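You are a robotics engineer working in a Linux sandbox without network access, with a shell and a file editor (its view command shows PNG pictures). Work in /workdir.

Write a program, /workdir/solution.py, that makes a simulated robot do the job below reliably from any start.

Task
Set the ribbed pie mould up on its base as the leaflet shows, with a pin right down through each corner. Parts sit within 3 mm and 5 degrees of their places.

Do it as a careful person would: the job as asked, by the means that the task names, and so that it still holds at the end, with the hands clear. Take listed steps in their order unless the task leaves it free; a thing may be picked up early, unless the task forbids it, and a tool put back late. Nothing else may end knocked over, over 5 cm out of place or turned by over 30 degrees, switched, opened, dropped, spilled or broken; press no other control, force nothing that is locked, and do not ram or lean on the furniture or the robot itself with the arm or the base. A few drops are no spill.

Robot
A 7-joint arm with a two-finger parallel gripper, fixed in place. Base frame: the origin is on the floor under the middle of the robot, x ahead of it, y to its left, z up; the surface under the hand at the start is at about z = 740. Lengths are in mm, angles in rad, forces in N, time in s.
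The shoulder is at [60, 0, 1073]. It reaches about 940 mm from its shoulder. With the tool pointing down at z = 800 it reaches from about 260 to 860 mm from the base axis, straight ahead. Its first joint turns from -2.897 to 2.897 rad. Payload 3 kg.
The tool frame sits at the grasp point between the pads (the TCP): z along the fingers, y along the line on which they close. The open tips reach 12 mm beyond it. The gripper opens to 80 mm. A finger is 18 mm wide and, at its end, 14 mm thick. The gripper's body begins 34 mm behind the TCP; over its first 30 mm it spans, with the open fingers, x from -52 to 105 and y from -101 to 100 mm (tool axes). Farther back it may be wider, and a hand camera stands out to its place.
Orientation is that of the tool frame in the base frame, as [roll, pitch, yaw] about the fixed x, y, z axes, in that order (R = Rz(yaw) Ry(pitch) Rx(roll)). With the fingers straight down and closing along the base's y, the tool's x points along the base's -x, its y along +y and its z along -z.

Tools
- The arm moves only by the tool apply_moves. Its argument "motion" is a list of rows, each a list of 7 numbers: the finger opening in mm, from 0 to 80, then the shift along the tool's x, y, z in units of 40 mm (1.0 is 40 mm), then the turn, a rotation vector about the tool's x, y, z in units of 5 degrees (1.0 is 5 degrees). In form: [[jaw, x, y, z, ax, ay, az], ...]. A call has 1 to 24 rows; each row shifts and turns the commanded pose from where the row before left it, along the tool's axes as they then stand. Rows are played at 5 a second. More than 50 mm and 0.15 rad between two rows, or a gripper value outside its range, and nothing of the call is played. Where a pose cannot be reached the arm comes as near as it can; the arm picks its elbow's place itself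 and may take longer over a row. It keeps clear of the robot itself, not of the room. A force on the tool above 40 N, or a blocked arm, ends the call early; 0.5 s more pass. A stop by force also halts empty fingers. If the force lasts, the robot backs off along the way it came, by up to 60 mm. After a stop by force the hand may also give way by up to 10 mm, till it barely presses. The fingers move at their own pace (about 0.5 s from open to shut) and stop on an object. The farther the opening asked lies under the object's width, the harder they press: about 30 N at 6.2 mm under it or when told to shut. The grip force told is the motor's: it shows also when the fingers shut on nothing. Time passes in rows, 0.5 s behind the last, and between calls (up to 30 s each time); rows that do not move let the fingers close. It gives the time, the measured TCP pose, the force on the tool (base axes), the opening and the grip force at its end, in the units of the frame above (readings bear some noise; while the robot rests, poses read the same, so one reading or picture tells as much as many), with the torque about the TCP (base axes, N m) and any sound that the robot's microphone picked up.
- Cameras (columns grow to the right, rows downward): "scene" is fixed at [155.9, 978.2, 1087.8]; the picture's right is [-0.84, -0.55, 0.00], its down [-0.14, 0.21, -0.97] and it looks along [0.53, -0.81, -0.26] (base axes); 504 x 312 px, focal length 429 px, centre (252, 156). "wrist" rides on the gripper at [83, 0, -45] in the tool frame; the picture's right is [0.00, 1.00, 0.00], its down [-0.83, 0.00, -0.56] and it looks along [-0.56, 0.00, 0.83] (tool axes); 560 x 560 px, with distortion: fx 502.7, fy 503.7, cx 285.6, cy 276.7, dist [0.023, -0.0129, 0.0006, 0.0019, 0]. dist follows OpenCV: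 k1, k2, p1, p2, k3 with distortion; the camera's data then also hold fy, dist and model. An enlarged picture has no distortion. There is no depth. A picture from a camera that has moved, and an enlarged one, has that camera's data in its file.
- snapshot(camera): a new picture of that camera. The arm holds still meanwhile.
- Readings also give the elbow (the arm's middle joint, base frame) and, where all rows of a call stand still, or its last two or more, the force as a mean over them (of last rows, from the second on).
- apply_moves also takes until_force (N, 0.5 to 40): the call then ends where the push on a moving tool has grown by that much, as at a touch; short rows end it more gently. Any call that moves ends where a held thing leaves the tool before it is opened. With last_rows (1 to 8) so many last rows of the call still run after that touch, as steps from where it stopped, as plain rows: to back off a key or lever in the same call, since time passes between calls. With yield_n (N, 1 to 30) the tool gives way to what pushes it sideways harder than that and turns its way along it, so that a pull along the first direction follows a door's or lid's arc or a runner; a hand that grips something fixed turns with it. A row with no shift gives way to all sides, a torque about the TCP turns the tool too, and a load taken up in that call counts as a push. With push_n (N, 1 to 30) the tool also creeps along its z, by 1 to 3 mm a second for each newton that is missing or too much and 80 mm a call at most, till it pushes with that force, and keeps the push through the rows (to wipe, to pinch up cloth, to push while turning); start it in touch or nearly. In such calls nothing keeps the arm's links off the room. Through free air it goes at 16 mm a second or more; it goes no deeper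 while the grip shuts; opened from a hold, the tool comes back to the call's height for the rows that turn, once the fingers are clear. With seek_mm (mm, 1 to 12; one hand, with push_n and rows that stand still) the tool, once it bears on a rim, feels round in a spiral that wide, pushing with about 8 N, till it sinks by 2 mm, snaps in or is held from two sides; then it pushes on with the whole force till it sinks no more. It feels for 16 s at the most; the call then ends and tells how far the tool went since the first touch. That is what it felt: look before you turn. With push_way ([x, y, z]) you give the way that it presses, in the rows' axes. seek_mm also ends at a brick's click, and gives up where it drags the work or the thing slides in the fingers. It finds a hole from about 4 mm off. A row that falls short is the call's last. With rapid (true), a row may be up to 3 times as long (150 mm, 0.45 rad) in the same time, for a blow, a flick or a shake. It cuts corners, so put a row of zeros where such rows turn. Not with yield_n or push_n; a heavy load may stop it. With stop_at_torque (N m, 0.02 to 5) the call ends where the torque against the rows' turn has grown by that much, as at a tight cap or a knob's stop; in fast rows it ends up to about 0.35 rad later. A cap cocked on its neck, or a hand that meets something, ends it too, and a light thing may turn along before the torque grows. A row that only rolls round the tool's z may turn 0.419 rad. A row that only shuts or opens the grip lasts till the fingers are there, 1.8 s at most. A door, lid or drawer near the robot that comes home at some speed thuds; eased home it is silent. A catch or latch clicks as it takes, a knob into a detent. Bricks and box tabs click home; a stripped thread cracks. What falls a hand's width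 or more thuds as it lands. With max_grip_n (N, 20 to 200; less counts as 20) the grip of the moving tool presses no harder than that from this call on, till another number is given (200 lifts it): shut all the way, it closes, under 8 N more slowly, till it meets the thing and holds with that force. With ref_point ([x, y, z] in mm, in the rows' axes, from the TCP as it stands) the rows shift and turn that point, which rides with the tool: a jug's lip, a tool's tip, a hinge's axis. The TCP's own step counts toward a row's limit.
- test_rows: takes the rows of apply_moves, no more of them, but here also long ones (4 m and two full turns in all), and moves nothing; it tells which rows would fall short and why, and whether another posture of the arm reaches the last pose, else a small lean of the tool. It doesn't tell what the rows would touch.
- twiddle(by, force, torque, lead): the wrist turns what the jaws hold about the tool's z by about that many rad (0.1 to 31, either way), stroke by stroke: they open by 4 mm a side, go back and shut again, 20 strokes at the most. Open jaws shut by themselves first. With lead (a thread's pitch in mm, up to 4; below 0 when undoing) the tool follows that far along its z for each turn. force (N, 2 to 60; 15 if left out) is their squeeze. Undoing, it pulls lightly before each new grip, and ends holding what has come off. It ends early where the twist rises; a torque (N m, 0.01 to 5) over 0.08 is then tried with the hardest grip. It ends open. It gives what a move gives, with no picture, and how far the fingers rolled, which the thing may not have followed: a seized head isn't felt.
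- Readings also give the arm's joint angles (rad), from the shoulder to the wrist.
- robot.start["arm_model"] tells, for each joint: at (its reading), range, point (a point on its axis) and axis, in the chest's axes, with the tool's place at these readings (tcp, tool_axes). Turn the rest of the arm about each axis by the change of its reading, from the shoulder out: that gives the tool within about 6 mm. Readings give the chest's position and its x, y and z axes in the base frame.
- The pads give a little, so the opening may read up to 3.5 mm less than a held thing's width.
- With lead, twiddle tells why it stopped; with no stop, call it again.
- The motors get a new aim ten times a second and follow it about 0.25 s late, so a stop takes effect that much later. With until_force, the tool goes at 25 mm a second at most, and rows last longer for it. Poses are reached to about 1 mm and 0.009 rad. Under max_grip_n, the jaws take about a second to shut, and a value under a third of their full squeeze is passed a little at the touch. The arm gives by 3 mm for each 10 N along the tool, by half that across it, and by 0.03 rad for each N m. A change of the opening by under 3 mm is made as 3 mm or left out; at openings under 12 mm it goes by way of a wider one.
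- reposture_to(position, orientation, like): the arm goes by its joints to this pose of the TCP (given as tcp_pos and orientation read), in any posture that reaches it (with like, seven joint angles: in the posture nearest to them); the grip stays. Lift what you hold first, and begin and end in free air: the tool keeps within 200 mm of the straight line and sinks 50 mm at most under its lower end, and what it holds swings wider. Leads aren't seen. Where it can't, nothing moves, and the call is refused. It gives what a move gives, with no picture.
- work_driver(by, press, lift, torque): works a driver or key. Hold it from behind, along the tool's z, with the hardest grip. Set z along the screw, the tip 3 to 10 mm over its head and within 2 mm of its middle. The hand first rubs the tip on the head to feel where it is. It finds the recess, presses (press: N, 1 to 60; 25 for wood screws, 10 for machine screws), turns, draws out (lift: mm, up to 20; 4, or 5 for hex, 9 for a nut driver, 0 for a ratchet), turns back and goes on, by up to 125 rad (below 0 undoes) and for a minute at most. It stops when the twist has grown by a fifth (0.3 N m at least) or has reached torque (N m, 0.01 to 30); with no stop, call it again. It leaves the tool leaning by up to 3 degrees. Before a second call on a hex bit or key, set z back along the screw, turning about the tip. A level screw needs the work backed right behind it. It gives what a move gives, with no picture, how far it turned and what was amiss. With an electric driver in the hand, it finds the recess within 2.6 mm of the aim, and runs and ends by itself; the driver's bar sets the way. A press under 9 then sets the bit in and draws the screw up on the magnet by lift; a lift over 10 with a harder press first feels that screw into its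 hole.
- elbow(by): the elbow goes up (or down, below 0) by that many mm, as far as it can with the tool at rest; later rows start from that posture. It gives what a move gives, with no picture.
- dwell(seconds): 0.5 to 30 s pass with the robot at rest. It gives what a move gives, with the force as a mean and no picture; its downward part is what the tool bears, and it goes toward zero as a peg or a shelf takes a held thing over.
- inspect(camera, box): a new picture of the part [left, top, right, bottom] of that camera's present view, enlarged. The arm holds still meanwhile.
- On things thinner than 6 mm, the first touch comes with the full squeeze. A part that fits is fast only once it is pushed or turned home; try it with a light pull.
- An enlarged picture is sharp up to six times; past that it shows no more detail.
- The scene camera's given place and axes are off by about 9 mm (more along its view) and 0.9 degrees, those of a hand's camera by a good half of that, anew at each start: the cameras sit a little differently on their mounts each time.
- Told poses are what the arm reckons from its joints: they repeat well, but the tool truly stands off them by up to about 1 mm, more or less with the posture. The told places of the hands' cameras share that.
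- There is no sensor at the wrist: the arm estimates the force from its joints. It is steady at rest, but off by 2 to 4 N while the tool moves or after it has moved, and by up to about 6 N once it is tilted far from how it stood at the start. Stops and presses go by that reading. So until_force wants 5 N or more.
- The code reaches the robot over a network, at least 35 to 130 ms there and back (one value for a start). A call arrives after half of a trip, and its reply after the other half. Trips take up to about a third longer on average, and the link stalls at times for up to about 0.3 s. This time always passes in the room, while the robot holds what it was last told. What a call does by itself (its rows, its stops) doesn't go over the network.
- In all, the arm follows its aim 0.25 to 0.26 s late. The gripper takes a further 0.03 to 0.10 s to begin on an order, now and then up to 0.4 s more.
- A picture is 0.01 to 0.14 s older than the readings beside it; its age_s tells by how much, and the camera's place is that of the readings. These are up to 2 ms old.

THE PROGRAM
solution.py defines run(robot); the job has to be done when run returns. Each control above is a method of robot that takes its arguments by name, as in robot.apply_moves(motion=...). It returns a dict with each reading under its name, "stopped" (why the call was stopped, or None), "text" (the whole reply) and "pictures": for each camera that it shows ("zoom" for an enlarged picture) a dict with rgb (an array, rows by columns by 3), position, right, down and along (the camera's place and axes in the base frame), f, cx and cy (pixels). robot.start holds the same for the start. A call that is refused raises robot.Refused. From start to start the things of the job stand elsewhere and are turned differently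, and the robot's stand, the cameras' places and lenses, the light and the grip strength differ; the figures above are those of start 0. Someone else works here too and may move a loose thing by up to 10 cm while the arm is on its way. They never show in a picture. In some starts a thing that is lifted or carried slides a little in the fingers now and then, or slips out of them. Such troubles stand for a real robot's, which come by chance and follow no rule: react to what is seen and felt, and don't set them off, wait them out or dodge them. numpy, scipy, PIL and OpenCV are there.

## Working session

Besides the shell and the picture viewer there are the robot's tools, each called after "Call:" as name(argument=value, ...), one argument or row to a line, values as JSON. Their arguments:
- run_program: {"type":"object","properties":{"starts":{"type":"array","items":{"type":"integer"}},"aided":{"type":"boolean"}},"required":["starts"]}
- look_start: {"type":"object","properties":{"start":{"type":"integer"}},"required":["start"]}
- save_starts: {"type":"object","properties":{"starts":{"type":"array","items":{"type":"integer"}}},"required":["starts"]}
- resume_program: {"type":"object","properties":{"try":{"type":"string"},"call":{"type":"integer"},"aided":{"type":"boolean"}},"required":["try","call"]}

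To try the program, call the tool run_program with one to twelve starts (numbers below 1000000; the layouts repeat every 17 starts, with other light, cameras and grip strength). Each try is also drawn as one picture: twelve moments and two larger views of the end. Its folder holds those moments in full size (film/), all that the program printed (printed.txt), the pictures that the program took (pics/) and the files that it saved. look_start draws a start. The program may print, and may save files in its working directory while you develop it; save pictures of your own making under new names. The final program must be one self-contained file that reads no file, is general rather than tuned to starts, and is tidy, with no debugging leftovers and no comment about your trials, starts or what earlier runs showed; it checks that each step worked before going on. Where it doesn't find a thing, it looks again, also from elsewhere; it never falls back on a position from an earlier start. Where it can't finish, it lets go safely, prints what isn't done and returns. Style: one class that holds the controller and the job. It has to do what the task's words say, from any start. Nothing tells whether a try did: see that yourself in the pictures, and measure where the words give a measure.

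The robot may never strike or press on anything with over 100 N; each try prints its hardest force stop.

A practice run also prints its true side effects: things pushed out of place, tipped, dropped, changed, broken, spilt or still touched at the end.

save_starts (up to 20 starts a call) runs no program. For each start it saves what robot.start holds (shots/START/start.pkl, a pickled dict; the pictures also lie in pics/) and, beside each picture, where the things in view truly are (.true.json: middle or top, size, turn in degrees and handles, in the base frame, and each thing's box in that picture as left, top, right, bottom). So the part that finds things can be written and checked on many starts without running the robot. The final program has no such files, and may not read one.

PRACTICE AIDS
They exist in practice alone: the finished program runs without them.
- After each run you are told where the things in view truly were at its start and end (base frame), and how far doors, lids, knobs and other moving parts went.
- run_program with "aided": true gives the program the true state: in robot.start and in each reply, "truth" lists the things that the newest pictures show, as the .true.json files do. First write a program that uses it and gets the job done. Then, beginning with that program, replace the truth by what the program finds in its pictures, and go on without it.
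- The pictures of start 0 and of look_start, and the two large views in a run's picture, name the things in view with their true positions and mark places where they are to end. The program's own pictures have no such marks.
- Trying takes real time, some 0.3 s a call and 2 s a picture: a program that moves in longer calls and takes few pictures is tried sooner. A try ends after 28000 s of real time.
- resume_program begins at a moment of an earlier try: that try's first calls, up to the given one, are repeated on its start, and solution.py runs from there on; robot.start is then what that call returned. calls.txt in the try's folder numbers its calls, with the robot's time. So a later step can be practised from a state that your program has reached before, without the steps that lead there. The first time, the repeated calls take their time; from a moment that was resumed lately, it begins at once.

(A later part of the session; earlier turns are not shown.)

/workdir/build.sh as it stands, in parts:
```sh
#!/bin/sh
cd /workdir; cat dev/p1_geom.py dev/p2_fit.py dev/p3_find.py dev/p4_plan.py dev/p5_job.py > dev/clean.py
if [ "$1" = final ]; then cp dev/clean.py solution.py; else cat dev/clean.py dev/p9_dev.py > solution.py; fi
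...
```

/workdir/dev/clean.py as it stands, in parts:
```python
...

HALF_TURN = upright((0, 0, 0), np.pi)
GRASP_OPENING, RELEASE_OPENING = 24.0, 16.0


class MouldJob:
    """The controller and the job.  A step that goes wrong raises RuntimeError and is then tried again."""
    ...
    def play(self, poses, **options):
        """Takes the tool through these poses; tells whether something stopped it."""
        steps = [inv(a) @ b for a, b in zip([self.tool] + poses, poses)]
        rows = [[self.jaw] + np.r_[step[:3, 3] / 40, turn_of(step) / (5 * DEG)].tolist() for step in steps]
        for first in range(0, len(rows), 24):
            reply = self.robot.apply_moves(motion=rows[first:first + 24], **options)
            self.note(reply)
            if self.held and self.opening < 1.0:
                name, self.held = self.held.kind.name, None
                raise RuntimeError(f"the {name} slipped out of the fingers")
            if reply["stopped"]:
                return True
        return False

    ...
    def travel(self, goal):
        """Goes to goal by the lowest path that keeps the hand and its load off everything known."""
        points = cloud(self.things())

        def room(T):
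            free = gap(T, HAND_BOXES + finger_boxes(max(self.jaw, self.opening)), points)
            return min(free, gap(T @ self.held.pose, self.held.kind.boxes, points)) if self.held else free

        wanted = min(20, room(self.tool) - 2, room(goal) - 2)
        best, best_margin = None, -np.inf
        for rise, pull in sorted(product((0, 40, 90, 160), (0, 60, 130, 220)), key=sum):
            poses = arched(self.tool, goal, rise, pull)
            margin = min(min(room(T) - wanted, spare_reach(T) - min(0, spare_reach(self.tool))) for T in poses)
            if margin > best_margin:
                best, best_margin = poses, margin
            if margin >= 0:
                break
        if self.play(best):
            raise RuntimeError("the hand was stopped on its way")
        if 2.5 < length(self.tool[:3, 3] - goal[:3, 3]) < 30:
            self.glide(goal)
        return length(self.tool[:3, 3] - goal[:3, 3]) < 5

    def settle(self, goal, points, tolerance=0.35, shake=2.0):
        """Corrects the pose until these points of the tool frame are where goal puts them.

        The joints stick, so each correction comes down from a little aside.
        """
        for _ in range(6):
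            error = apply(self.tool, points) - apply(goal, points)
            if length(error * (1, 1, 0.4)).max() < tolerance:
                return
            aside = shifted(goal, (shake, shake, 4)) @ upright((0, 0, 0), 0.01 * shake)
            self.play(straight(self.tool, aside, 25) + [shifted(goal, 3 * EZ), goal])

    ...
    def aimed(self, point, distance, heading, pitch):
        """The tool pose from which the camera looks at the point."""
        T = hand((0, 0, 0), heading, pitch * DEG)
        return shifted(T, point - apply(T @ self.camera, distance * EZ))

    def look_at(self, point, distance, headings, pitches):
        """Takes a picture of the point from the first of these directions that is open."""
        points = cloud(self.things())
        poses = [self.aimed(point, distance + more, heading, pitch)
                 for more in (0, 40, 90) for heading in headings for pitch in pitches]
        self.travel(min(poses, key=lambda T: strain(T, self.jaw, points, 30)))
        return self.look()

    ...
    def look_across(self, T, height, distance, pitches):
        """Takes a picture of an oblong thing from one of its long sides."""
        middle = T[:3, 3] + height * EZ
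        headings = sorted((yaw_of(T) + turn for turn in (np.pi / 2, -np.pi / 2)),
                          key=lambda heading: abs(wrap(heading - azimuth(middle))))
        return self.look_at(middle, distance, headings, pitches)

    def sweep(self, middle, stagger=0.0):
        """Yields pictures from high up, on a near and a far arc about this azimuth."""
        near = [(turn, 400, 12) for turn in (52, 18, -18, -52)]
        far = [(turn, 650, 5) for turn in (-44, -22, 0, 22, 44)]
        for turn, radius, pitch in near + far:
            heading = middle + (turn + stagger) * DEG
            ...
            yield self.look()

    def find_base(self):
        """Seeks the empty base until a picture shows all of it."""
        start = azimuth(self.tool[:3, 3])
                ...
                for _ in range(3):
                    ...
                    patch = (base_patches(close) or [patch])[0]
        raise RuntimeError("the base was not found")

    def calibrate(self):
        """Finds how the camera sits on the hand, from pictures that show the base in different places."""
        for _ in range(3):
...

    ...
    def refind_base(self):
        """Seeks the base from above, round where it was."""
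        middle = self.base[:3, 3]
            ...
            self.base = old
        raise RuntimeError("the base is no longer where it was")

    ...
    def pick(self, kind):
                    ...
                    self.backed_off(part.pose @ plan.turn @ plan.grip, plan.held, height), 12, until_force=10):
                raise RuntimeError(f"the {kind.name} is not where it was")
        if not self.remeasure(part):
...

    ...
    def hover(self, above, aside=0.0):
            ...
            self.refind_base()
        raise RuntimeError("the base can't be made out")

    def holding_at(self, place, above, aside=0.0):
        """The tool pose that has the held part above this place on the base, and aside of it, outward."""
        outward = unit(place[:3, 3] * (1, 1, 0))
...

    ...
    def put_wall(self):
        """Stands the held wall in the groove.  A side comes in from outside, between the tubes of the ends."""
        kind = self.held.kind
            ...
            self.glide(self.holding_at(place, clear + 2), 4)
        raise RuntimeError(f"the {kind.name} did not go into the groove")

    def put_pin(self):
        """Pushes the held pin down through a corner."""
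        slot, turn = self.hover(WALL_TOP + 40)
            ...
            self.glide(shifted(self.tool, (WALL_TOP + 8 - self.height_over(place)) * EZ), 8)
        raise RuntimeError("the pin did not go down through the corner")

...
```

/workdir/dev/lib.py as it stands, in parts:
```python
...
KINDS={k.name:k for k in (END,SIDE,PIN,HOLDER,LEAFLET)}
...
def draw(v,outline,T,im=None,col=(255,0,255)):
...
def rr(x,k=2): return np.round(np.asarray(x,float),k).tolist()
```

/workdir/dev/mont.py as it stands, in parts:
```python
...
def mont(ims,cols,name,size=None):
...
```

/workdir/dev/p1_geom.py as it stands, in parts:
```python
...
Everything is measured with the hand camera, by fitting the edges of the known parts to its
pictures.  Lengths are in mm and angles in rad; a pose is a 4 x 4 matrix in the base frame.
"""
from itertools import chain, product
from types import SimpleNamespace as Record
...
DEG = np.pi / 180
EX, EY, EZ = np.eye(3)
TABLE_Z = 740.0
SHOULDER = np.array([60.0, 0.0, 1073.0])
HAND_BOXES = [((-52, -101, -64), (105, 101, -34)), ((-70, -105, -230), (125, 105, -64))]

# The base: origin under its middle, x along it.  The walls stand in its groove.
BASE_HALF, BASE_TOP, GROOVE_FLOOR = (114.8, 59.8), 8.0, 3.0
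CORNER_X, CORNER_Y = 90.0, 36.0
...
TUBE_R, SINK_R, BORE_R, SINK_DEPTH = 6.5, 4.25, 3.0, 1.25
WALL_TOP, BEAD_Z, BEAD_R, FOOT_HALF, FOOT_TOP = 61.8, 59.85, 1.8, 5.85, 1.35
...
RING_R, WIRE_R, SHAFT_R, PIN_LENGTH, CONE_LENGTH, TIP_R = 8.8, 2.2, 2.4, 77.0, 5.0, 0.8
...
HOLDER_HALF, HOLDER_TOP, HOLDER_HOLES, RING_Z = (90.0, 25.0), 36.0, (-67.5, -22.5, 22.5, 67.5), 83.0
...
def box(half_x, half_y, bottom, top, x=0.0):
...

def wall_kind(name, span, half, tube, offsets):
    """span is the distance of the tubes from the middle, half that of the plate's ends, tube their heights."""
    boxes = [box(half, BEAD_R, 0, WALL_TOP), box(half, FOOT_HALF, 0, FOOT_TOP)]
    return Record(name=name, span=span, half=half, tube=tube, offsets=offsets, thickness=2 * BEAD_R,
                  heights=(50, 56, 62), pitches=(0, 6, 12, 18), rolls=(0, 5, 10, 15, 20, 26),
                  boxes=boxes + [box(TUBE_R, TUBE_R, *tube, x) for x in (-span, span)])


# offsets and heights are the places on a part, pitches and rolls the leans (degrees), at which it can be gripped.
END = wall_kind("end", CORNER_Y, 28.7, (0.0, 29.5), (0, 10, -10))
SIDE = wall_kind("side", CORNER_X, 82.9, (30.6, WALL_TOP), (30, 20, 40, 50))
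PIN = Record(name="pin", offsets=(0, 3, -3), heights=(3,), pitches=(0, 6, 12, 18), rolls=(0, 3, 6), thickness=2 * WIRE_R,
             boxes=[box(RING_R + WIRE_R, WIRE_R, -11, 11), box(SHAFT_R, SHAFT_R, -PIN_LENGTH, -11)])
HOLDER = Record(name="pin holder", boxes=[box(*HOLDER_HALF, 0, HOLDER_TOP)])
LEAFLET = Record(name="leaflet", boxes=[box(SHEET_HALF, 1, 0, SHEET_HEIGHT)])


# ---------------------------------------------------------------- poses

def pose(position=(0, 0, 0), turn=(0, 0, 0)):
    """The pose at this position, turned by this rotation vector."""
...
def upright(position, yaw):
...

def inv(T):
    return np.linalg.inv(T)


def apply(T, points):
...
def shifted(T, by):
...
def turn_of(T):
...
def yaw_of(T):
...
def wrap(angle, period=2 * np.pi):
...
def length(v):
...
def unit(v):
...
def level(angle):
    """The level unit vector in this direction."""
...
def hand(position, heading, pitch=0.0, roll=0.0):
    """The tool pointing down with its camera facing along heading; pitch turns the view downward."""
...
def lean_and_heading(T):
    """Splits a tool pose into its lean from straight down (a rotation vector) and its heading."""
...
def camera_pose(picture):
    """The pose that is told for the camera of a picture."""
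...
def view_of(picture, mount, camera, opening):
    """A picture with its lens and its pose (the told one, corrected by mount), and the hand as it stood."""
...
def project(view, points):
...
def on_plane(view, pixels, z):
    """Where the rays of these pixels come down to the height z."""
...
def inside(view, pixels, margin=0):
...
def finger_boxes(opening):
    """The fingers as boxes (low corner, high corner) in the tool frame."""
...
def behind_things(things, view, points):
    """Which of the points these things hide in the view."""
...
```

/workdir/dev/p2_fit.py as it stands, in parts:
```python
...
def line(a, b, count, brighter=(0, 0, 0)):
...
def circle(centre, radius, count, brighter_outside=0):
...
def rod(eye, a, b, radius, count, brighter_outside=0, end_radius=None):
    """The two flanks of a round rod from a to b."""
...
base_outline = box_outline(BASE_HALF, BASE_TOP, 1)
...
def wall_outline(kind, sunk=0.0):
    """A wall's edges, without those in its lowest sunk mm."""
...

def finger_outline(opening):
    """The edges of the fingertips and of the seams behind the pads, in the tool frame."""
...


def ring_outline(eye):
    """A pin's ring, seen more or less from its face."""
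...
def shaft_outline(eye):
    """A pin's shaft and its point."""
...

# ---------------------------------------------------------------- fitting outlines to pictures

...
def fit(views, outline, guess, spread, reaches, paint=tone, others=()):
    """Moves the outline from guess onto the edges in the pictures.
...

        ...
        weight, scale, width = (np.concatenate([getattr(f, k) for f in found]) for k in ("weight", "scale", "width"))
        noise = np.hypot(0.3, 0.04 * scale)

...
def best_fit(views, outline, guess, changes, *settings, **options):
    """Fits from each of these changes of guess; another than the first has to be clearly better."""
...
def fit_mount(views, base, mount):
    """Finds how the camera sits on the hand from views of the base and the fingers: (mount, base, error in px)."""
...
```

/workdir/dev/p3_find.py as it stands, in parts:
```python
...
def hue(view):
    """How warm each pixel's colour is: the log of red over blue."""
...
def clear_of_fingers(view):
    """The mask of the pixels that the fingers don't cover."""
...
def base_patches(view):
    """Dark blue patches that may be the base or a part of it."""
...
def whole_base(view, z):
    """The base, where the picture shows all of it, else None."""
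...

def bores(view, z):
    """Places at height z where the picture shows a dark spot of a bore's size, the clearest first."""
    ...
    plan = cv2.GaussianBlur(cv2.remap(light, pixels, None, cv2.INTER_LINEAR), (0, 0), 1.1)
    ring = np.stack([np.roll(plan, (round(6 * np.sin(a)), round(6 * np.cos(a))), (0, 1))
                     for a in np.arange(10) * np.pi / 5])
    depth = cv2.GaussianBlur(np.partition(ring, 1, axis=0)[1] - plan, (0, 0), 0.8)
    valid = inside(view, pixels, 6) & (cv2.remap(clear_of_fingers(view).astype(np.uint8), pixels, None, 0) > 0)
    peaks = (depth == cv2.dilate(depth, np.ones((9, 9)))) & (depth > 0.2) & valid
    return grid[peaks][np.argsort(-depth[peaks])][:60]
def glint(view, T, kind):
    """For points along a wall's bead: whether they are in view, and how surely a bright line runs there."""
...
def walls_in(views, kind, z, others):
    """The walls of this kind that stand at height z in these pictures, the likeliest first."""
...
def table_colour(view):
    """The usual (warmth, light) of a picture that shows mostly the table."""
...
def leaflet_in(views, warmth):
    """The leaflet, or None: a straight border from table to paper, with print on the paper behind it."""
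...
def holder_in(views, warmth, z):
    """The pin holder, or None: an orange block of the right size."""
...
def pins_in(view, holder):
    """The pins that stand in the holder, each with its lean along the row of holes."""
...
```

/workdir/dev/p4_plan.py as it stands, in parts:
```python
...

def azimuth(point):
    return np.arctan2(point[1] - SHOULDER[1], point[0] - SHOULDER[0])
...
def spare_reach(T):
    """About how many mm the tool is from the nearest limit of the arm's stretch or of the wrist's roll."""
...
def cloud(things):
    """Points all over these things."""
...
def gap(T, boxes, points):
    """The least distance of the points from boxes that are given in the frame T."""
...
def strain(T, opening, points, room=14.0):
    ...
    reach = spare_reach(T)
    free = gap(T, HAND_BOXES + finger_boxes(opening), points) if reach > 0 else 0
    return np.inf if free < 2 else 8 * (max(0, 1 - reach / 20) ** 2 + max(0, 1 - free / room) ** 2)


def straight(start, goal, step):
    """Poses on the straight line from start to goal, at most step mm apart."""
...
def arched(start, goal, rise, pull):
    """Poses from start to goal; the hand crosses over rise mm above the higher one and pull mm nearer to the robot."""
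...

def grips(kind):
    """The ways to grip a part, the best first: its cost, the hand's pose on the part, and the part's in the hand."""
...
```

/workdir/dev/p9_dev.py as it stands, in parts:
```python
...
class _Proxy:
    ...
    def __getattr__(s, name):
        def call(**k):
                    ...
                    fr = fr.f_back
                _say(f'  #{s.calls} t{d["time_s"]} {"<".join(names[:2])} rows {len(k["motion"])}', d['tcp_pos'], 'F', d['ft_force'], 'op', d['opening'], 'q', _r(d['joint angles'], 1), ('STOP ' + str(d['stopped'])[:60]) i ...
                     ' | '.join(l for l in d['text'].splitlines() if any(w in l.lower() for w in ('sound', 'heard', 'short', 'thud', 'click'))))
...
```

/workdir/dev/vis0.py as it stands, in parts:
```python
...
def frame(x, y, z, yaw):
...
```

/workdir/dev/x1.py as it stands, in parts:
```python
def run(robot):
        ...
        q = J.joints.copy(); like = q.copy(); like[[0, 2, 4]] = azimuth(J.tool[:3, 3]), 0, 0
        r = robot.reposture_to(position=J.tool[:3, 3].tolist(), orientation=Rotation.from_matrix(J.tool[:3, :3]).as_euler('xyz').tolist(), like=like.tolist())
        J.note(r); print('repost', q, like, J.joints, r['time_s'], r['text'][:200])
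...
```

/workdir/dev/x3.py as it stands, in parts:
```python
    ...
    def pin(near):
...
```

View /workdir/pics/a.png

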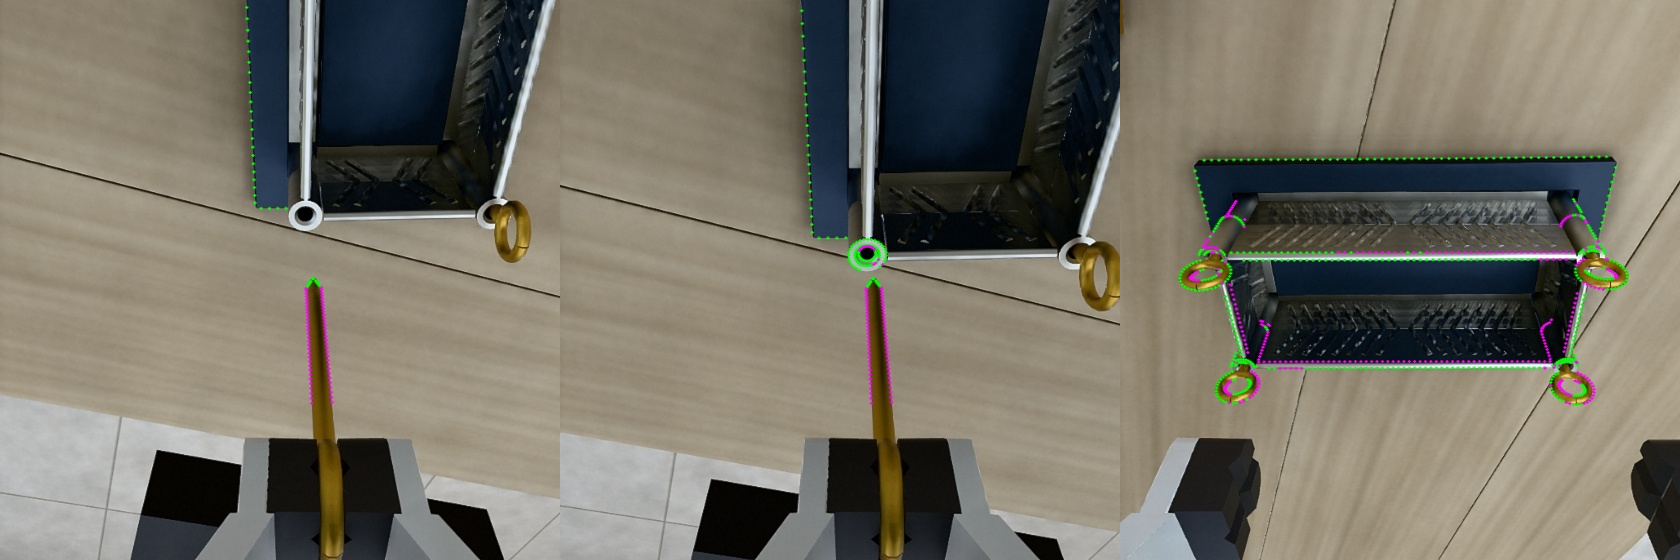

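```bash
cd /workdir/dev && cp -r . ../dev_bak1 && python - <<'E'
def edit(name):
    global p,cur
    cur=name; p=open(name).read()
def save(): open(cur,'w').write(p)
def rep(a,b,c=1):
    global p
    assert p.count(a)==c,(a,p.count(a)); p=p.replace(a,b)
def block(start,end,new):
    global p
    a=p.index(start); b=p.index(end,a) if end else len(p); p=p[:a]+new+p[b:]

edit('p1_geom.py')
rep('''HAND_BOXES = [((-52, -101, -64), (105, 101, -34)), ((-70, -105, -230), (125, 105, -64))]
''','''HAND_BOXES = [((-52, -101, -64), (105, 101, -34)), ((-70, -105, -230), (125, 105, -64))]
HAND_CORNERS = np.array([corner for low, high in HAND_BOXES for corner in product(*zip(low, high))])
FINGER_HALF, FINGER_TIP = 9.25, 12.0
''')
block('def wall_kind','HOLDER = Record','''def wall_kind(name, span, half, tube, offsets):
    """span is the distance of the tubes from the middle, half that of the plate's ends, tube their heights."""
    boxes = [box(half, BEAD_R, 0, WALL_TOP), box(half, FOOT_HALF, 0, FOOT_TOP)]
    return Record(name=name, span=span, half=half, tube=tube,
                  boxes=boxes + [box(TUBE_R, TUBE_R, *tube, x) for x in (-span, span)],
                  thickness=2 * BEAD_R, offsets=offsets, heights=(50, 56, 62),
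                  pitches=(0, 6, 12, 18), rolls=(0, 5, 10, 15, 20, 26),
                  width=WALL_TOP, middle=WALL_TOP / 2, foot=WALL_TOP / 2, rest=6.3)


# Standing, a part is gripped across its thickness, at one of the offsets and heights, with one of the pitches and
# rolls (degrees).  Lying, it is gripped across its width at the z of its middle, which is then rest above the
# table and foot away from its lower end.
END = wall_kind("end", CORNER_Y, 28.7, (0.0, 29.5), (0, 10, -10))
SIDE = wall_kind("side", CORNER_X, 82.9, (30.6, WALL_TOP), (30, 20, 40, 50))
PIN = Record(name="pin", boxes=[box(RING_R + WIRE_R, WIRE_R, -11, 11), box(SHAFT_R, SHAFT_R, -PIN_LENGTH, -11)],
             thickness=2 * WIRE_R, offsets=(0, 3, -3), heights=(3,), pitches=(0, 6, 12, 18), rolls=(0, 3, 6),
             width=2 * (RING_R + WIRE_R), middle=0.0, foot=PIN_LENGTH, rest=WIRE_R)
BASE = Record(name="base", boxes=[box(*BASE_HALF, 0, GROOVE_FLOOR)])
''')
rep('''def inv(T):''','''def lying(kind, position, yaw):
    """The pose of a part that lies flat with its middle at this position, its foot a right angle left of yaw."""
    return upright(position, yaw) @ pose(turn=(np.pi / 2, 0, 0)) @ pose((0, 0, -kind.middle))


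def middle_of(part):
    return apply(part.pose, (0, 0, part.kind.middle))


def lies(T):
    return T[2, 2] < 0.7


def inv(T):''')
save()

edit('p2_fit.py')
rep('''def finger_outline(opening):''','''def flat_outline(kind):
    """The edges of a wall that lies with its y up."""
    def outline(eye):
        count, run, (low, high) = int(kind.half / 2.5), kind.half - 1, kind.tube
        free = (high + 2, BEAD_Z - 2) if low == 0 else (2, low - 2)
        edges = [rod(eye, (-run, 0, BEAD_Z), (run, 0, BEAD_Z), BEAD_R, count),
                 line((-run, FOOT_HALF, FOOT_TOP / 2), (run, FOOT_HALF, FOOT_TOP / 2), 2 * count)]
        for s in (-1, 1):
            edges += [line((s * kind.half, 0, free[0]), (s * kind.half, 0, free[1]), 12),
                      rod(eye, (s * kind.span, 0, low + 1), (s * kind.span, 0, high - 1), TUBE_R, 12)]
            edges += [circle(np.array([s * kind.span, 0, z]), TUBE_R, 16)[1:8] for z in kind.tube]
        return np.concatenate(edges)
    return outline


def mould_outline(parts):
    """The base with the walls among these parts, whose poses are given in its frame."""
    def outline(eye):
        view = Record(pose=pose(eye))
        edges = base_outline(eye)
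        pieces = [edges[~behind_things(parts, view, edges[:, 0])]]
        for part in parts:
            if part.kind is not PIN:
                edges = wall_outline(part.kind, BASE_TOP)(apply(inv(part.pose), eye)) @ part.pose[:3, :3].T
                edges[:, 0] += part.pose[:3, 3]
                pieces.append(edges[~behind_things([p for p in parts if p is not part], view, edges[:, 0])])
        return np.concatenate(pieces)
    return outline


def finger_outline(opening):''')
rep('''# ---------------------------------------------------------------- fitting outlines''','''def pin_outline(eye):
    return np.concatenate([ring_outline(eye), shaft_outline(eye)])


# ---------------------------------------------------------------- fitting outlines''')
rep("noise = np.hypot(0.3, 0.04 * scale)","noise = np.hypot(0.3 if paint is tone else 0.6, 0.04 * scale)")
save()

edit('p3_find.py')
block('def bores','    ring = np.stack','''def plan_view(view, image, z, step):
    """The image as from straight above, on a grid at height z: (its points, the values, which are in view)."""
    corners = on_plane(view, list(product((0, image.shape[1]), (0, image.shape[0]))), z)
    eye = view.pose[:3, 3]
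    low, high = [np.clip(f(corners[:, :2], 0), eye[:2] - 520, eye[:2] + 520) for f in (np.min, np.max)]
    grid = np.stack(np.meshgrid(np.arange(low[0], high[0], step), np.arange(low[1], high[1], step), [z]), -1)[:, :, 0]
    pixels = project(view, grid).astype(np.float32)
    valid = inside(view, pixels, 6) & (cv2.remap(clear_of_fingers(view).astype(np.uint8), pixels, None, 0) > 0)
    return grid, cv2.remap(image.astype(np.float32), pixels, None, cv2.INTER_LINEAR), valid


def bores(view, z):
    """Places at height z where the picture shows a dark spot of a bore's size, the clearest first."""
    grid, plan, valid = plan_view(view, np.log(view.rgb.mean(2) + 15), z, 0.8)
    plan = cv2.GaussianBlur(plan, (0, 0), 1.1)
''')
rep('''    valid = inside(view, pixels, 6) & (cv2.remap(clear_of_fingers(view).astype(np.uint8), pixels, None, 0) > 0)
    peaks''','''    peaks''')
p+='''

def fit_lying(views, part, reaches, others):
    """Measures a part that lies about flat."""
    if part.kind is PIN:
        return fit(views, pin_outline, part.pose, (5, 3, 5, 0.1, 0.1, 0.02), reaches, orange, others)
    return fit(views, flat_outline(part.kind), part.pose, (5, 4, 5, 0.15, 0.1, 0.06), reaches, tone, others)


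def lying_in(view, kind, warmth, z, others):
    """Parts of this kind that may lie at about the height z: patches of their colour and shape, the likeliest first."""
    light, step = view.rgb.mean(2), 1.5
    if kind is PIN:
        colour = np.clip((hue(view) - warmth - 0.25) / 0.25, 0, 1)
    else:
        colour = np.clip((warmth - 0.06 - hue(view)) / 0.08, 0, 1) * (light > 0.4 * np.percentile(light, 75))
    grid, plan, valid = plan_view(view, colour, z + kind.rest, step)
    plan *= valid
    plan[plan > 0] *= ~behind_things(others, view, grid[plan > 0])
    ticks = np.arange(-72, 73) * step
    local = apply(inv(lying(kind, (0, 0, 0), 0)), np.stack(np.meshgrid(ticks, ticks, [0]), -1)[:, :, 0])
    shape = np.any([np.all((local >= low) & (local <= high), -1) for low, high in kind.boxes], 0).astype(np.float32)
    band = cv2.dilate(shape, np.ones((13, 13))) - cv2.dilate(shape, np.ones((3, 3)))
    stencil = shape / shape.sum() - band / band.sum()
    found = []
    for degrees in range(0, 360, 4):
        turned = cv2.warpAffine(stencil, cv2.getRotationMatrix2D((72, 72), -degrees, 1), stencil.shape)
        _, likeness, _, (column, row) = cv2.minMaxLoc(cv2.filter2D(plan, -1, turned, borderType=cv2.BORDER_CONSTANT))
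        found.append(Record(kind=kind, pose=lying(kind, grid[row, column], degrees * DEG), likeness=likeness))
    parts = []
    for part in sorted(found, key=lambda part: -part.likeness):
        if part.likeness > 0.35 and all(length(middle_of(part) - middle_of(other)) > 30
                                        or part.pose[:3, 2] @ other.pose[:3, 2] < 0.8 for other in parts):
            parts.append(part)
    return parts[:6]
'''
save()

edit('p4_plan.py')
rep('''    free = gap(T, HAND_BOXES + finger_boxes(opening), points) if reach > 0 else 0
''','''    possible = reach > 0 and apply(T, HAND_CORNERS)[:, 2].min() > TABLE_Z + BASE_TOP + 2
    free = gap(T, HAND_BOXES + finger_boxes(opening), points) if possible else 0
''')
rep('''def straight(start''','''def easiest(places, held, opening, points):
    """The place that the hand gets to most easily with a part held so: (strain, place)."""
    options = [(place.cost + sum(strain(shifted(place.pose, above * EZ) @ inv(held), opening, points) for above in (0, 80)),
                place) for place in places]
    return min(options, key=lambda option: option[0], default=(np.inf, None))


def straight(start''')
block('def grips',None,'''def both_ways(values):
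    return sorted({sign * value for value in values for sign in (1, -1)})


def grips(kind):
    """The ways to grip a standing part, the best first: its cost, the hand's pose on it, and its own in the hand."""
    ways = []
    for (i, offset), (j, height), pitch, roll in product(
            enumerate(kind.offsets), enumerate(kind.heights), both_ways(kind.pitches), both_ways(kind.rolls)):
        place = (-offset, 0, height)
        cost = 0.3 * i + 0.8 * j + abs(pitch) / 6 + abs(roll) / kind.rolls[1] * 0.6
        ways += [Record(cost=cost, hand=turn @ hand(place, 0, pitch * DEG, roll * DEG),
                        held=inv(hand(place, 0, pitch * DEG))) for turn in (np.eye(4), HALF_TURN)]
    return sorted(ways, key=lambda way: way.cost)


def on_tips(point, heading, pitch):
    """The tool pose that has the lowest edge of the fingertips at this point."""
    return hand(point, heading, pitch * DEG) @ pose((6 * np.sign(pitch), 0, -FINGER_TIP))


def flat_grips(kind):
    """The same for a lying part: across a pin's ring, or between the foot and the bead of a wall."""
    offsets = (0,) if kind is PIN else both_ways(np.arange(0, kind.half - 15, 10))
    ways = []
    for offset, heading, pitch in product(offsets, (0, np.pi), FLAT_PITCHES):
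        T = inv(lying(kind, (0, 0, 0), 0)) @ on_tips((offset, 0, 1 - kind.rest), heading + (kind is PIN) * np.pi / 2, pitch)
        ways.append(Record(cost=abs(offset) / 25 + abs(pitch) / 8, hand=T, held=inv(T)))
    return sorted(ways, key=lambda way: way.cost)
''')
rep('''def azimuth(point):''','''HALF_TURN = upright((0, 0, 0), np.pi)
FLAT_PITCHES = (0, 15, -15, 28)


def azimuth(point):''')
save()
E
cat > p5_job.py <<'E'


# ---------------------------------------------------------------- the job

ORDER = (END, SIDE, PIN)
GRASP_MARGIN, RELEASE_MARGIN = 20.0, 12.0
MOST_SETBACKS, MOST_STEPS = 12, 60


class MouldJob:
    """The controller and the job.  A step that goes wrong raises RuntimeError; the job then looks anew and goes on."""

    def __init__(self, robot):
        self.robot = robot
        self.note(robot.start)
        self.jaw = 80.0
        self.mount = np.eye(4)
        self.camera = inv(self.tool) @ camera_pose(robot.start["pictures"]["wrist"])
        self.base = self.leaflet = self.holder = self.held = self.warmth = self.last_seen = None
        self.table = TABLE_Z
        self.loose, self.fallen, self.homes = [], [], []
        # A slot's place is where its part belongs, its pose where that was seen (None while empty), on the base.
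        self.slots = [Record(kind=kind, place=upright(at, yaw), pose=None) for kind, at, yaw in (
            [(END, (x, 0, GROOVE_FLOOR), np.pi / 2) for x in (-CORNER_X, CORNER_X)]
            + [(SIDE, (0, y, GROOVE_FLOOR), 0) for y in (-CORNER_Y, CORNER_Y)]
            + [(PIN, (x, y, GROOVE_FLOOR + PIN_LENGTH), 0) for x in (-CORNER_X, CORNER_X) for y in (-CORNER_Y, CORNER_Y)])]

    # ------------------------------------------------------------ what is known

    def fitted(self):
        return [slot for slot in self.slots if slot.pose is not None]

    def empty(self, kind):
        return [slot for slot in self.slots if slot.kind is kind and slot.pose is None]

    def at_hand(self, kind):
        return [part for part in self.loose if part.kind is kind]

    def unseen(self):
        """The kinds of which a part is not accounted for."""
        return [kind for kind in ORDER if sum(part.kind is kind for part in self.loose + self.fallen) < len(self.empty(kind))]

    def forget(self, part):
        self.last_seen = middle_of(part)
        self.loose, self.fallen = ([other for other in parts if other is not part] for parts in (self.loose, self.fallen))

    def around(self, but=None):
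        """All that is known to stand or lie about, besides the mould."""
        return [thing for thing in self.loose + self.fallen + [self.holder, self.leaflet] if thing and thing is not but]

    def things(self, but=None):
        return self.around(but) + [Record(kind=slot.kind, pose=self.base @ slot.pose) for slot in self.fitted() if slot is not but]

    def obstacles(self, but=None):
        return cloud(self.things(but) + ([] if self.base is None else [Record(kind=BASE, pose=self.base)]))

    def load(self):
        return [Record(kind=self.held.kind, pose=self.tool @ self.held.pose)] if self.held else []

    def off_base(self, point):
        """How far the point is outside the base, seen from above."""
        return length(np.maximum(np.abs(apply(inv(self.base), point)[:2]) - BASE_HALF, 0))

    def far_out(self, point):
        """A cost that grows as the point leaves the part of the table on which the things stood."""
        marks = [T[:2, 3] for T in self.homes + [thing.pose for thing in (self.holder, self.leaflet) if thing]]
        corners = apply(self.base, [(x, y, 0) for x in both_ways(BASE_HALF[:1]) for y in both_ways(BASE_HALF[1:])])[:, :2]
        hull = cv2.convexHull(np.float32(marks + list(corners)))
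        return (max(0, -cv2.pointPolygonTest(hull, (float(point[0]), float(point[1])), True)) / 40) ** 2

    # ------------------------------------------------------------ moving

    def note(self, reply):
        self.tool = pose(reply["tcp_pos"], Rotation.from_euler("xyz", reply["orientation"]).as_rotvec())
        self.opening, self.joints = reply["opening"], np.array(reply["joint angles"])

    def play(self, poses, **options):
        """Takes the tool through these poses; tells whether something stopped it."""
        steps = [inv(a) @ b for a, b in zip([self.tool] + poses, poses)]
        rows = [[self.jaw] + np.r_[step[:3, 3] / 40, turn_of(step) / (5 * DEG)].tolist() for step in steps]
        for first in range(0, len(rows), 24):
            reply = self.robot.apply_moves(motion=rows[first:first + 24], **options)
            self.note(reply)
            if self.held and self.opening < 1.0:
                name, self.held, self.last_seen = self.held.kind.name, None, np.r_[self.tool[:2, 3], self.table]
                raise RuntimeError(f"the {name} slipped out of the fingers")
            if reply["stopped"]:
                return True
        return False

    def glide(self, goal, step=25.0, **options):
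        return self.play(straight(self.tool, goal, step), **options)

    def rise(self, by, step=25.0, **options):
        return self.glide(shifted(self.tool, by * EZ), step, **options)

    def jaws(self, opening):
        self.jaw = opening
        self.play([self.tool] * 3)

    def travel(self, goal):
        """Goes to goal by the lowest path that keeps the hand and its load off everything; tells whether it got there."""
        points = self.obstacles()

        def room(T):
            free = gap(T, HAND_BOXES + finger_boxes(max(self.jaw, self.opening)), points)
            return min(free, gap(T @ self.held.pose, self.held.kind.boxes, points)) if self.held else free

        wanted = min(20, room(self.tool) - 2, room(goal) - 2)
        best, best_margin = None, -np.inf
        for rise, pull in sorted(product((0, 40, 90, 160), (0, 60, 130, 220)), key=sum):
            poses = arched(self.tool, goal, rise, pull)
            margin = min(min(room(T) - wanted, spare_reach(T) - min(0, spare_reach(self.tool))) for T in poses)
            if margin > best_margin:
                best, best_margin = poses, margin
            if margin >= 0:
                break
        if self.play(best):
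            raise RuntimeError("the hand was stopped on its way")
        if 2.5 < length(self.tool[:3, 3] - goal[:3, 3]) < 30:
            self.glide(goal)
        return length(self.tool[:3, 3] - goal[:3, 3]) < 5

    def reach(self, goal):
        if not self.travel(goal):
            raise RuntimeError("the arm did not get where it was sent")

    def straighten(self):
        """Brings the elbow back over the arm's plane, before its drift winds a joint up.  For an empty hand, high up."""
        like = self.joints.copy()
        like[[0, 2, 4]] = azimuth(self.tool[:3, 3]), 0, 0
        if abs(self.joints[2]) > 0.35 and not self.held:
            with suppress(self.robot.Refused):
                self.note(self.robot.reposture_to(position=self.tool[:3, 3].tolist(), like=like.tolist(),
                                                  orientation=Rotation.from_matrix(self.tool[:3, :3]).as_euler("xyz").tolist()))

    def settle(self, goal, points, tolerance=0.35, shake=2.0):
        """Corrects the pose until these points of the tool frame are where goal puts them.

        The joints stick, so each correction comes down from a little aside.
        """
        for _ in range(6):
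            error = apply(self.tool, points) - apply(goal, points)
            if length(error * (1, 1, 0.4)).max() < tolerance:
                return
            aside = shifted(goal, (shake, shake, 4)) @ upright((0, 0, 0), 0.01 * shake)
            self.play(straight(self.tool, aside, 25) + [shifted(goal, 3 * EZ), goal])

    def touch_down(self, goal):
        """Comes down to where goal should touch, and eases off; tells whether the touch was at about that height."""
        touched = (self.glide(shifted(goal, 8 * EZ), 10, until_force=10)
                   or self.glide(shifted(goal, -10 * EZ), 1.2, until_force=6))
        self.rise(1.0)
        return touched and self.tool[2, 3] < goal[2, 3] + 4

    # ------------------------------------------------------------ looking

    def look(self):
        return view_of(self.robot.snapshot(camera="wrist")["pictures"]["wrist"], self.mount, self.camera, self.opening)

    def look_from(self, T):
        if self.travel(T):
            self.straighten()
        return self.look()

    def aimed(self, point, distance, heading, pitch):
        """The tool pose from which the camera looks at the point."""
        T = hand((0, 0, 0), heading, pitch * DEG)
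        return shifted(T, point - apply(T @ self.camera, distance * EZ))

    def look_at(self, point, distance, headings, pitches):
        """Takes a picture of the point from the first of these directions that is open."""
        self.jaw = self.jaw if self.held else 80.0
        points = self.obstacles()
        poses = [self.aimed(point, distance + more, heading, pitch)
                 for more in (0, 40, 90) for heading in headings for pitch in pitches]
        return self.look_from(min(poses, key=lambda T: strain(T, self.jaw, points, 30)))

    def look_down_at(self, point):
        return self.look_at(point, 340, [azimuth(point)], (14, 7, 0, -7))

    def look_across(self, T, height, distance, pitches):
        """Takes a picture of an oblong thing from one of its long sides."""
        middle = T[:3, 3] + height * EZ
        headings = sorted((yaw_of(T) + turn for turn in (np.pi / 2, -np.pi / 2)),
                          key=lambda heading: abs(wrap(heading - azimuth(middle))))
        return self.look_at(middle, distance, headings, pitches)

    def sweep(self, middle, stagger=0.0):
        """Yields pictures from high up, on a near and a far arc about this azimuth."""
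        self.jaw = 80.0
        near = [(turn, 400, 12) for turn in (52, 18, -18, -52)]
        far = [(turn, 650, 5) for turn in (-44, -22, 0, 22, 44)]
        for turn, radius, pitch in near + far:
            heading = middle + (turn + stagger) * DEG
            yield self.look_from(hand(SHOULDER + radius * level(heading), heading, pitch * DEG))

    def find_base(self):
        """Seeks the empty base until a picture shows all of it."""
        start = azimuth(self.tool[:3, 3])
        for view in chain([self.look()], *(self.sweep(start + turn * DEG) for turn in (-20, 40, -80))):
            for patch in base_patches(view)[:2]:
                for _ in range(3):
                    if not 250 < length((patch.pose[:3, 3] - SHOULDER)[:2]) < 950:
                        break
                    close = self.look_at(patch.pose[:3, 3], 410, [azimuth(patch.pose[:3, 3])], (8, 0))
                    base = whole_base(close, self.table)
                    if base is not None:
                        self.warmth = table_colour(close)[0]
                        return base
                    patch = (base_patches(close) or [patch])[0]
        raise RuntimeError("the base was not found")

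    def calibrate(self):
        """Finds how the camera sits on the hand, from pictures that show the base in different places."""
        base = self.find_base()
        views, seats = [], []
        for self.jaw, turn, pitch, distance, aside in (
                (60, 0, 0, 410, 90), (30, -70, 8, 390, 0), (60, 0, 26, 350, -80),
                (30, 0, 12, 380, 90), (60, 70, 8, 390, -80), (30, 130, 22, 380, 0)):
            heading = azimuth(base[:3, 3]) + turn * DEG
            views.append(self.look_from(self.aimed(base[:3, 3] + aside * level(heading + np.pi / 2), distance, heading, pitch)))
            seats.append(inv(self.tool) @ views[-1].told)
        seat = pose(np.mean(seats, 0)[:3, 3], turn_of(np.mean(seats, 0)))
        for view in views:
            view.tool = view.told @ inv(seat)
        mount, base, error = fit_mount(views, base, self.mount)
        if error > 0.6:
            raise RuntimeError("the pictures of the base don't agree")
        self.mount, self.camera, self.base, self.table = mount, seat @ mount, base, base[2, 3]

    def note_walls(self, views):
        """Adds the standing walls in these pictures to the loose parts, in place of those thought to be there."""
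        screens = [thing for thing in (self.leaflet, self.holder) if thing]
        for kind in (END, SIDE):
            taken = [self.base @ slot.pose for slot in self.fitted() if slot.kind is kind]
            walls = [wall for height in (0, (GROOVE_FLOOR + BASE_TOP) / 2)
                     for wall in walls_in(views, kind, self.table + height, screens)
                     if (self.off_base(wall.pose[:3, 3]) > 0) == (height == 0)
                     and all(length(wall.pose[:2, 3] - T[:2, 3]) > 25 for T in taken)]
            known = [part for part in self.at_hand(kind)
                     if all(length(part.pose[:3, 3] - wall.pose[:3, 3]) > 18 for wall in walls)]
            self.loose = [part for part in self.loose if part.kind is not kind] + (walls + known)[:len(self.empty(kind))]

    def note_holder(self, views):
        """Takes the holder's place over from these pictures, with its pins; tells whether they show it."""
        holder = holder_in(views, self.warmth, self.table)
        if holder and self.holder:
            if holder.pose[:3, 0] @ self.holder.pose[:3, 0] < 0:
                holder.pose = holder.pose @ HALF_TURN
            self.move_holder(holder.pose)
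        elif holder:
            self.holder = holder
            self.loose += [Record(kind=PIN, pose=holder.pose @ pose((x, 0, RING_Z))) for x in HOLDER_HOLES]
        return holder is not None

    def move_holder(self, T):
        change = T @ inv(self.holder.pose)
        for thing in [self.holder] + [pin for pin in self.at_hand(PIN) if self.off_base(pin.pose[:3, 3]) > 0]:
            thing.pose = change @ thing.pose

    def count_pins(self):
        """Looks which pins stand in the holder."""
        view = self.look_across(self.holder.pose, 60, 290, (0, -6, 6))
        if not self.note_holder([view]):
            self.survey()
            view = self.look_across(self.holder.pose, 60, 290, (0, -6, 6))
            if not self.note_holder([view]):
                raise RuntimeError("the pin holder was not found")
        self.loose = [part for part in self.loose if part.kind is not PIN or self.off_base(part.pose[:3, 3]) == 0]
        self.loose += pins_in(view, self.holder)

    def note_fallen(self, views):
        """Seeks the parts that are not accounted for among what lies flat in these pictures, and looks closer."""
        for kind in self.unseen():
            guesses = [(fit_lying([view], guess, (6, 3, 1.5, 1), self.things()), guess) for view in views
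                       for guess in lying_in(view, kind, self.warmth, self.table, self.things())]
            for rough, part in sorted(guesses, key=lambda pair: -pair[0].support * pair[1].likeness)[:3]:
                if rough.support > 0.3 and kind in self.unseen() and all(
                        length(middle_of(part) - middle_of(other)) > 15 for other in self.fallen):
                    part.pose, spot = rough.pose, middle_of(part)
                    close = [self.look_at(spot, 270, [azimuth(spot) + turn * DEG], (14, 7, 0, -7)) for turn in (-35, 55)]
                    found = fit_lying(close, part, (8, 4, 2, 1, 0.6), self.things())
                    if found.support > 0.45:
                        part.pose = found.pose
                        self.fallen.append(part)

    def note_all(self, views):
        self.note_holder(views)
        self.note_walls(views)
        self.note_fallen(views)

    def survey(self):
        """Looks the table over for the leaflet, the pin holder and the parts that are still needed."""
        for stagger in (0, 12, -30, 32):
            views = list(self.sweep(azimuth(self.base[:3, 3]), stagger))
            self.leaflet = leaflet_in(views, self.warmth) or self.leaflet
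            self.note_all(views)
            if not self.unseen():
                break
        self.homes = self.homes or [part.pose for part in self.loose if part.kind is not PIN]

    def seek(self):
        """Looks for the parts that are not accounted for: where one was last seen, then all over the table."""
        if self.last_seen is not None:
            self.note_all([self.look_down_at(self.last_seen)])
            if PIN in self.unseen() and self.holder:
                self.count_pins()
        if self.unseen():
            self.survey()

    def track_base(self, view, walls=False):
        """Measures the base, alone or with its walls; tells whether it is still about where it was."""
        outline, others = (mould_outline(self.fitted()), self.around()) if walls else (base_outline, self.things())
        found = fit([view], outline, self.base, (4, 4, 0.7, 0, 0, 0.03), (6, 3, 1.5, 0.8, 0.5), others=others + self.load())
        edges = [np.abs(found.points[:, axis]) > BASE_HALF[axis] - 1 for axis in (0, 1)]
        there = found.support > 0.4 and all(found.hits[edge].sum() >= 0.3 * (edge.sum() - 6) for edge in edges)
        if there:
            self.base = found.pose
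        return there

    def refind_base(self):
        """Seeks the base from above, round where it was."""
        old = self.base
        for aside in (0, 80, -80):
            view = self.look_down_at(old[:3, 3] + aside * level(azimuth(old[:3, 3]) + np.pi / 2))
            if self.track_base(view):
                return
            for patch in base_patches(view):
                yaw = yaw_of(old) + wrap(yaw_of(patch.pose) - yaw_of(old), np.pi)
                rough = upright((*patch.pose[:2, 3], self.table), yaw)
                self.base = fit([view], base_outline, rough, (20, 20, 1, 0, 0, 0.2), (25, 12, 6, 3)).pose
                if self.track_base(view):
                    return
            self.base = old
        raise RuntimeError("the base is no longer where it was")

    def seated(self, slot, view):
        """The pose on the base of the part that the picture shows in this slot, or None."""
        guess = self.base @ slot.place
        if slot.kind is PIN:
            found = fit([view], ring_outline, guess, (2, 0.7, 2, 0, 0, 0.05), (5, 2.5, 1.2, 0.6), orange)
            there = found.support > 0.3
        else:
            found = best_fit([view], wall_outline(slot.kind, BASE_TOP), guess, [pose((0, y, 0)) for y in (0, -1.2, 1.2)],
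                             (1, 1, 0.3, 0.005, 0.005, 0.015), (2, 1, 0.5, 0.4), others=self.things(but=slot))
            seen, bright = glint(view, found.pose, slot.kind)
            there = found.support + bright.sum() / (seen.sum() + 1) > 0.95
        return inv(self.base) @ found.pose if there and length(found.pose[:3, 3] - guess[:3, 3]) < 4 else None

    def check(self):
        """Looks whether all that was put in sits in its place, and measures it anew."""
        doubtful = self.fitted()
        for pitches in ((14, 6, 0), (0, -8), (26, 20)):
            view = self.look_across(self.base, 30, 290, pitches)
            if not self.track_base(view):
                self.refind_base()
                continue
            seats = [(slot, self.seated(slot, view)) for slot in doubtful]
            doubtful = [slot for slot, seat in seats if seat is None]
            for slot, seat in seats:
                slot.pose = slot.pose if seat is None else seat
            if not doubtful:
                return view
        for slot in doubtful:
            slot.pose, self.last_seen = None, self.base[:3, 3]
        raise RuntimeError("not all parts sit where they were put")

    # ------------------------------------------------------------ picking a part up

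    def open_slots(self, kind):
        """The empty slots, each either way round, as places for a part."""
        return [Record(pose=self.base @ slot.place @ turn, cost=0, slot=slot, on_base=slot.place @ turn)
                for slot in self.empty(kind) for turn in (np.eye(4), HALF_TURN)]

    def free_spots(self, kind):
        """Places where a part can stand and wait: where the walls stood, or the holder's empty holes."""
        if kind is PIN:
            spots = [self.holder.pose @ pose((x, 0, RING_Z)) for x in HOLDER_HOLES]
            points = cloud(self.at_hand(PIN) + self.fallen)
        else:
            spots = [T @ pose((0, aside, 0)) for T in self.homes for aside in (0, -50, 50)]
            points = self.obstacles()
        return [Record(pose=T @ turn, cost=self.far_out(T[:3, 3])) for T in spots
                if gap(T, kind.boxes, points) > 15 for turn in (np.eye(4), HALF_TURN)]

    def shows(self, kind, held):
        """Whether the camera sees the far tube of a wall that is held so."""
        mouth = apply(inv(self.camera) @ held, (-kind.span, 0, kind.tube[1]))
        return mouth[2] > 30 and -0.36 < mouth[1] / mouth[2] < 0.2

    def plan_grip(self, parts, places):
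        """Chooses one of these like parts, and a grip with which it can be taken and brought to one of the places."""
        kind, flat = parts[0].kind, lies(parts[0].pose)
        width = kind.width if flat else kind.thickness
        clouds = [(part, self.obstacles(but=part), cloud([part])) for part in parts]
        best, least = None, np.inf
        for grip in flat_grips(kind) if flat else grips(kind):
            if grip.cost < least and (flat or kind is PIN or self.shows(kind, grip.held)):
                for (part, points, own), margin in product(clouds, (GRASP_MARGIN - 2, 9) if flat else (GRASP_MARGIN,)):
                    T = part.pose @ grip.hand
                    total = grip.cost + sum(strain(shifted(T, by * EZ), width + margin, points) for by in (0, 45, 90))
                    total += (GRASP_MARGIN - margin) / 2
                    if total < least and gap(T, HAND_BOXES, own) > 5:
                        total += easiest(places, grip.held, width + RELEASE_MARGIN, points)[0]
                        if total < least:
                            best, least = Record(part=part, grip=grip, width=width, opening=width + margin), total
        return best

    def remeasure(self, part):
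        """Measures a loose part from close by, and makes sure that it is still there."""
        view = self.look()
        if lies(part.pose):
            found = fit_lying([view], part, (4, 2, 1, 0.5), self.things(but=part))
            there, part.pose = found.support > 0.3, found.pose
        elif part.kind is not PIN:
            found = best_fit([view], wall_outline(part.kind), part.pose, [pose((0, y, 0)) for y in (0, -3, 3)],
                             (3, 3, 1.5, 0, 0, 0.02), (3, 1.5, 0.8, 0.4), others=self.things(but=part))
            there, part.pose = found.support > 0.3, found.pose
        elif self.off_base(part.pose[:3, 3]) > 0:
            found = fit([view], holder_outline, self.holder.pose, (3, 3, 1, 0, 0, 0.02), (5, 2.5, 1.2), orange)
            there = found.support > 0.4
            self.move_holder(found.pose)
        else:
            on_base = inv(self.base) @ part.pose
            there, part.pose = self.track_base(view, walls=True), self.base @ on_base
        if not there:
            self.forget(part)
            raise RuntimeError(f"the {part.kind.name} is not where it was")

    def take(self, plan):
        """Grips a part as planned and lifts it."""
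        part, grip, flat = plan.part, plan.grip, lies(plan.part.pose)
        self.jaw = plan.opening
        self.reach(shifted(part.pose @ grip.hand, 90 * EZ))
        self.remeasure(part)
        free = not self.glide(shifted(part.pose @ grip.hand, 30 * EZ), 12, until_force=10)
        if free:
            self.remeasure(part)
            if flat:
                free = self.touch_down(shifted(part.pose @ grip.hand, -EZ))
            else:
                free = not self.glide(part.pose @ grip.hand, 12, until_force=10)
        if not free:
            self.forget(part)
            raise RuntimeError(f"the fingers met something on their way to the {part.kind.name}")
        if not flat:
            self.remeasure(part)
            self.settle(part.pose @ grip.hand, np.zeros((1, 3)), 0.6, 0)
        slack = inv(part.pose @ grip.hand) @ self.tool
        self.jaws(0.0)
        self.forget(part)
        if abs(self.opening - plan.width + 0.5) > 2:
            raise RuntimeError(f"the fingers did not close on the {part.kind.name}")
        self.held = Record(kind=part.kind, pose=shifted(grip.held, -slack[:3, 3] * (1, 0, 1)), width=plan.width)
        up = EZ if flat else (self.tool @ self.held.pose)[:3, 2]
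        self.glide(shifted(self.tool, 35 * up), 10)
        self.glide(shifted(self.tool, (70 if part.kind is PIN else 50) * up))

    def pick(self, kind):
        """Looks at the standing parts of this kind once more, and takes the handiest."""
        if kind is PIN:
            self.count_pins()
        else:
            plan = self.plan_grip(self.at_hand(kind), self.open_slots(kind))
            part = plan.part if plan else self.at_hand(kind)[0]
            view = self.look_down_at(part.pose[:3, 3] + 40 * EZ)
            self.forget(part)
            self.note_holder([view])
            self.note_walls([view])
        parts = [part for part in self.at_hand(kind) if self.off_base(part.pose[:3, 3]) < 30] or self.at_hand(kind)
        if len(self.at_hand(kind)) + len(self.fallen) < len(self.empty(kind)) and not parts:
            raise RuntimeError(f"the {kind.name} is not where it was")
        plan = parts and self.plan_grip(parts, self.open_slots(kind))
        if not plan:
            raise RuntimeError(f"no standing {kind.name} is within reach")
        self.take(plan)

    # ------------------------------------------------------------ putting it in

    def measure_held(self, view, changes, spread):
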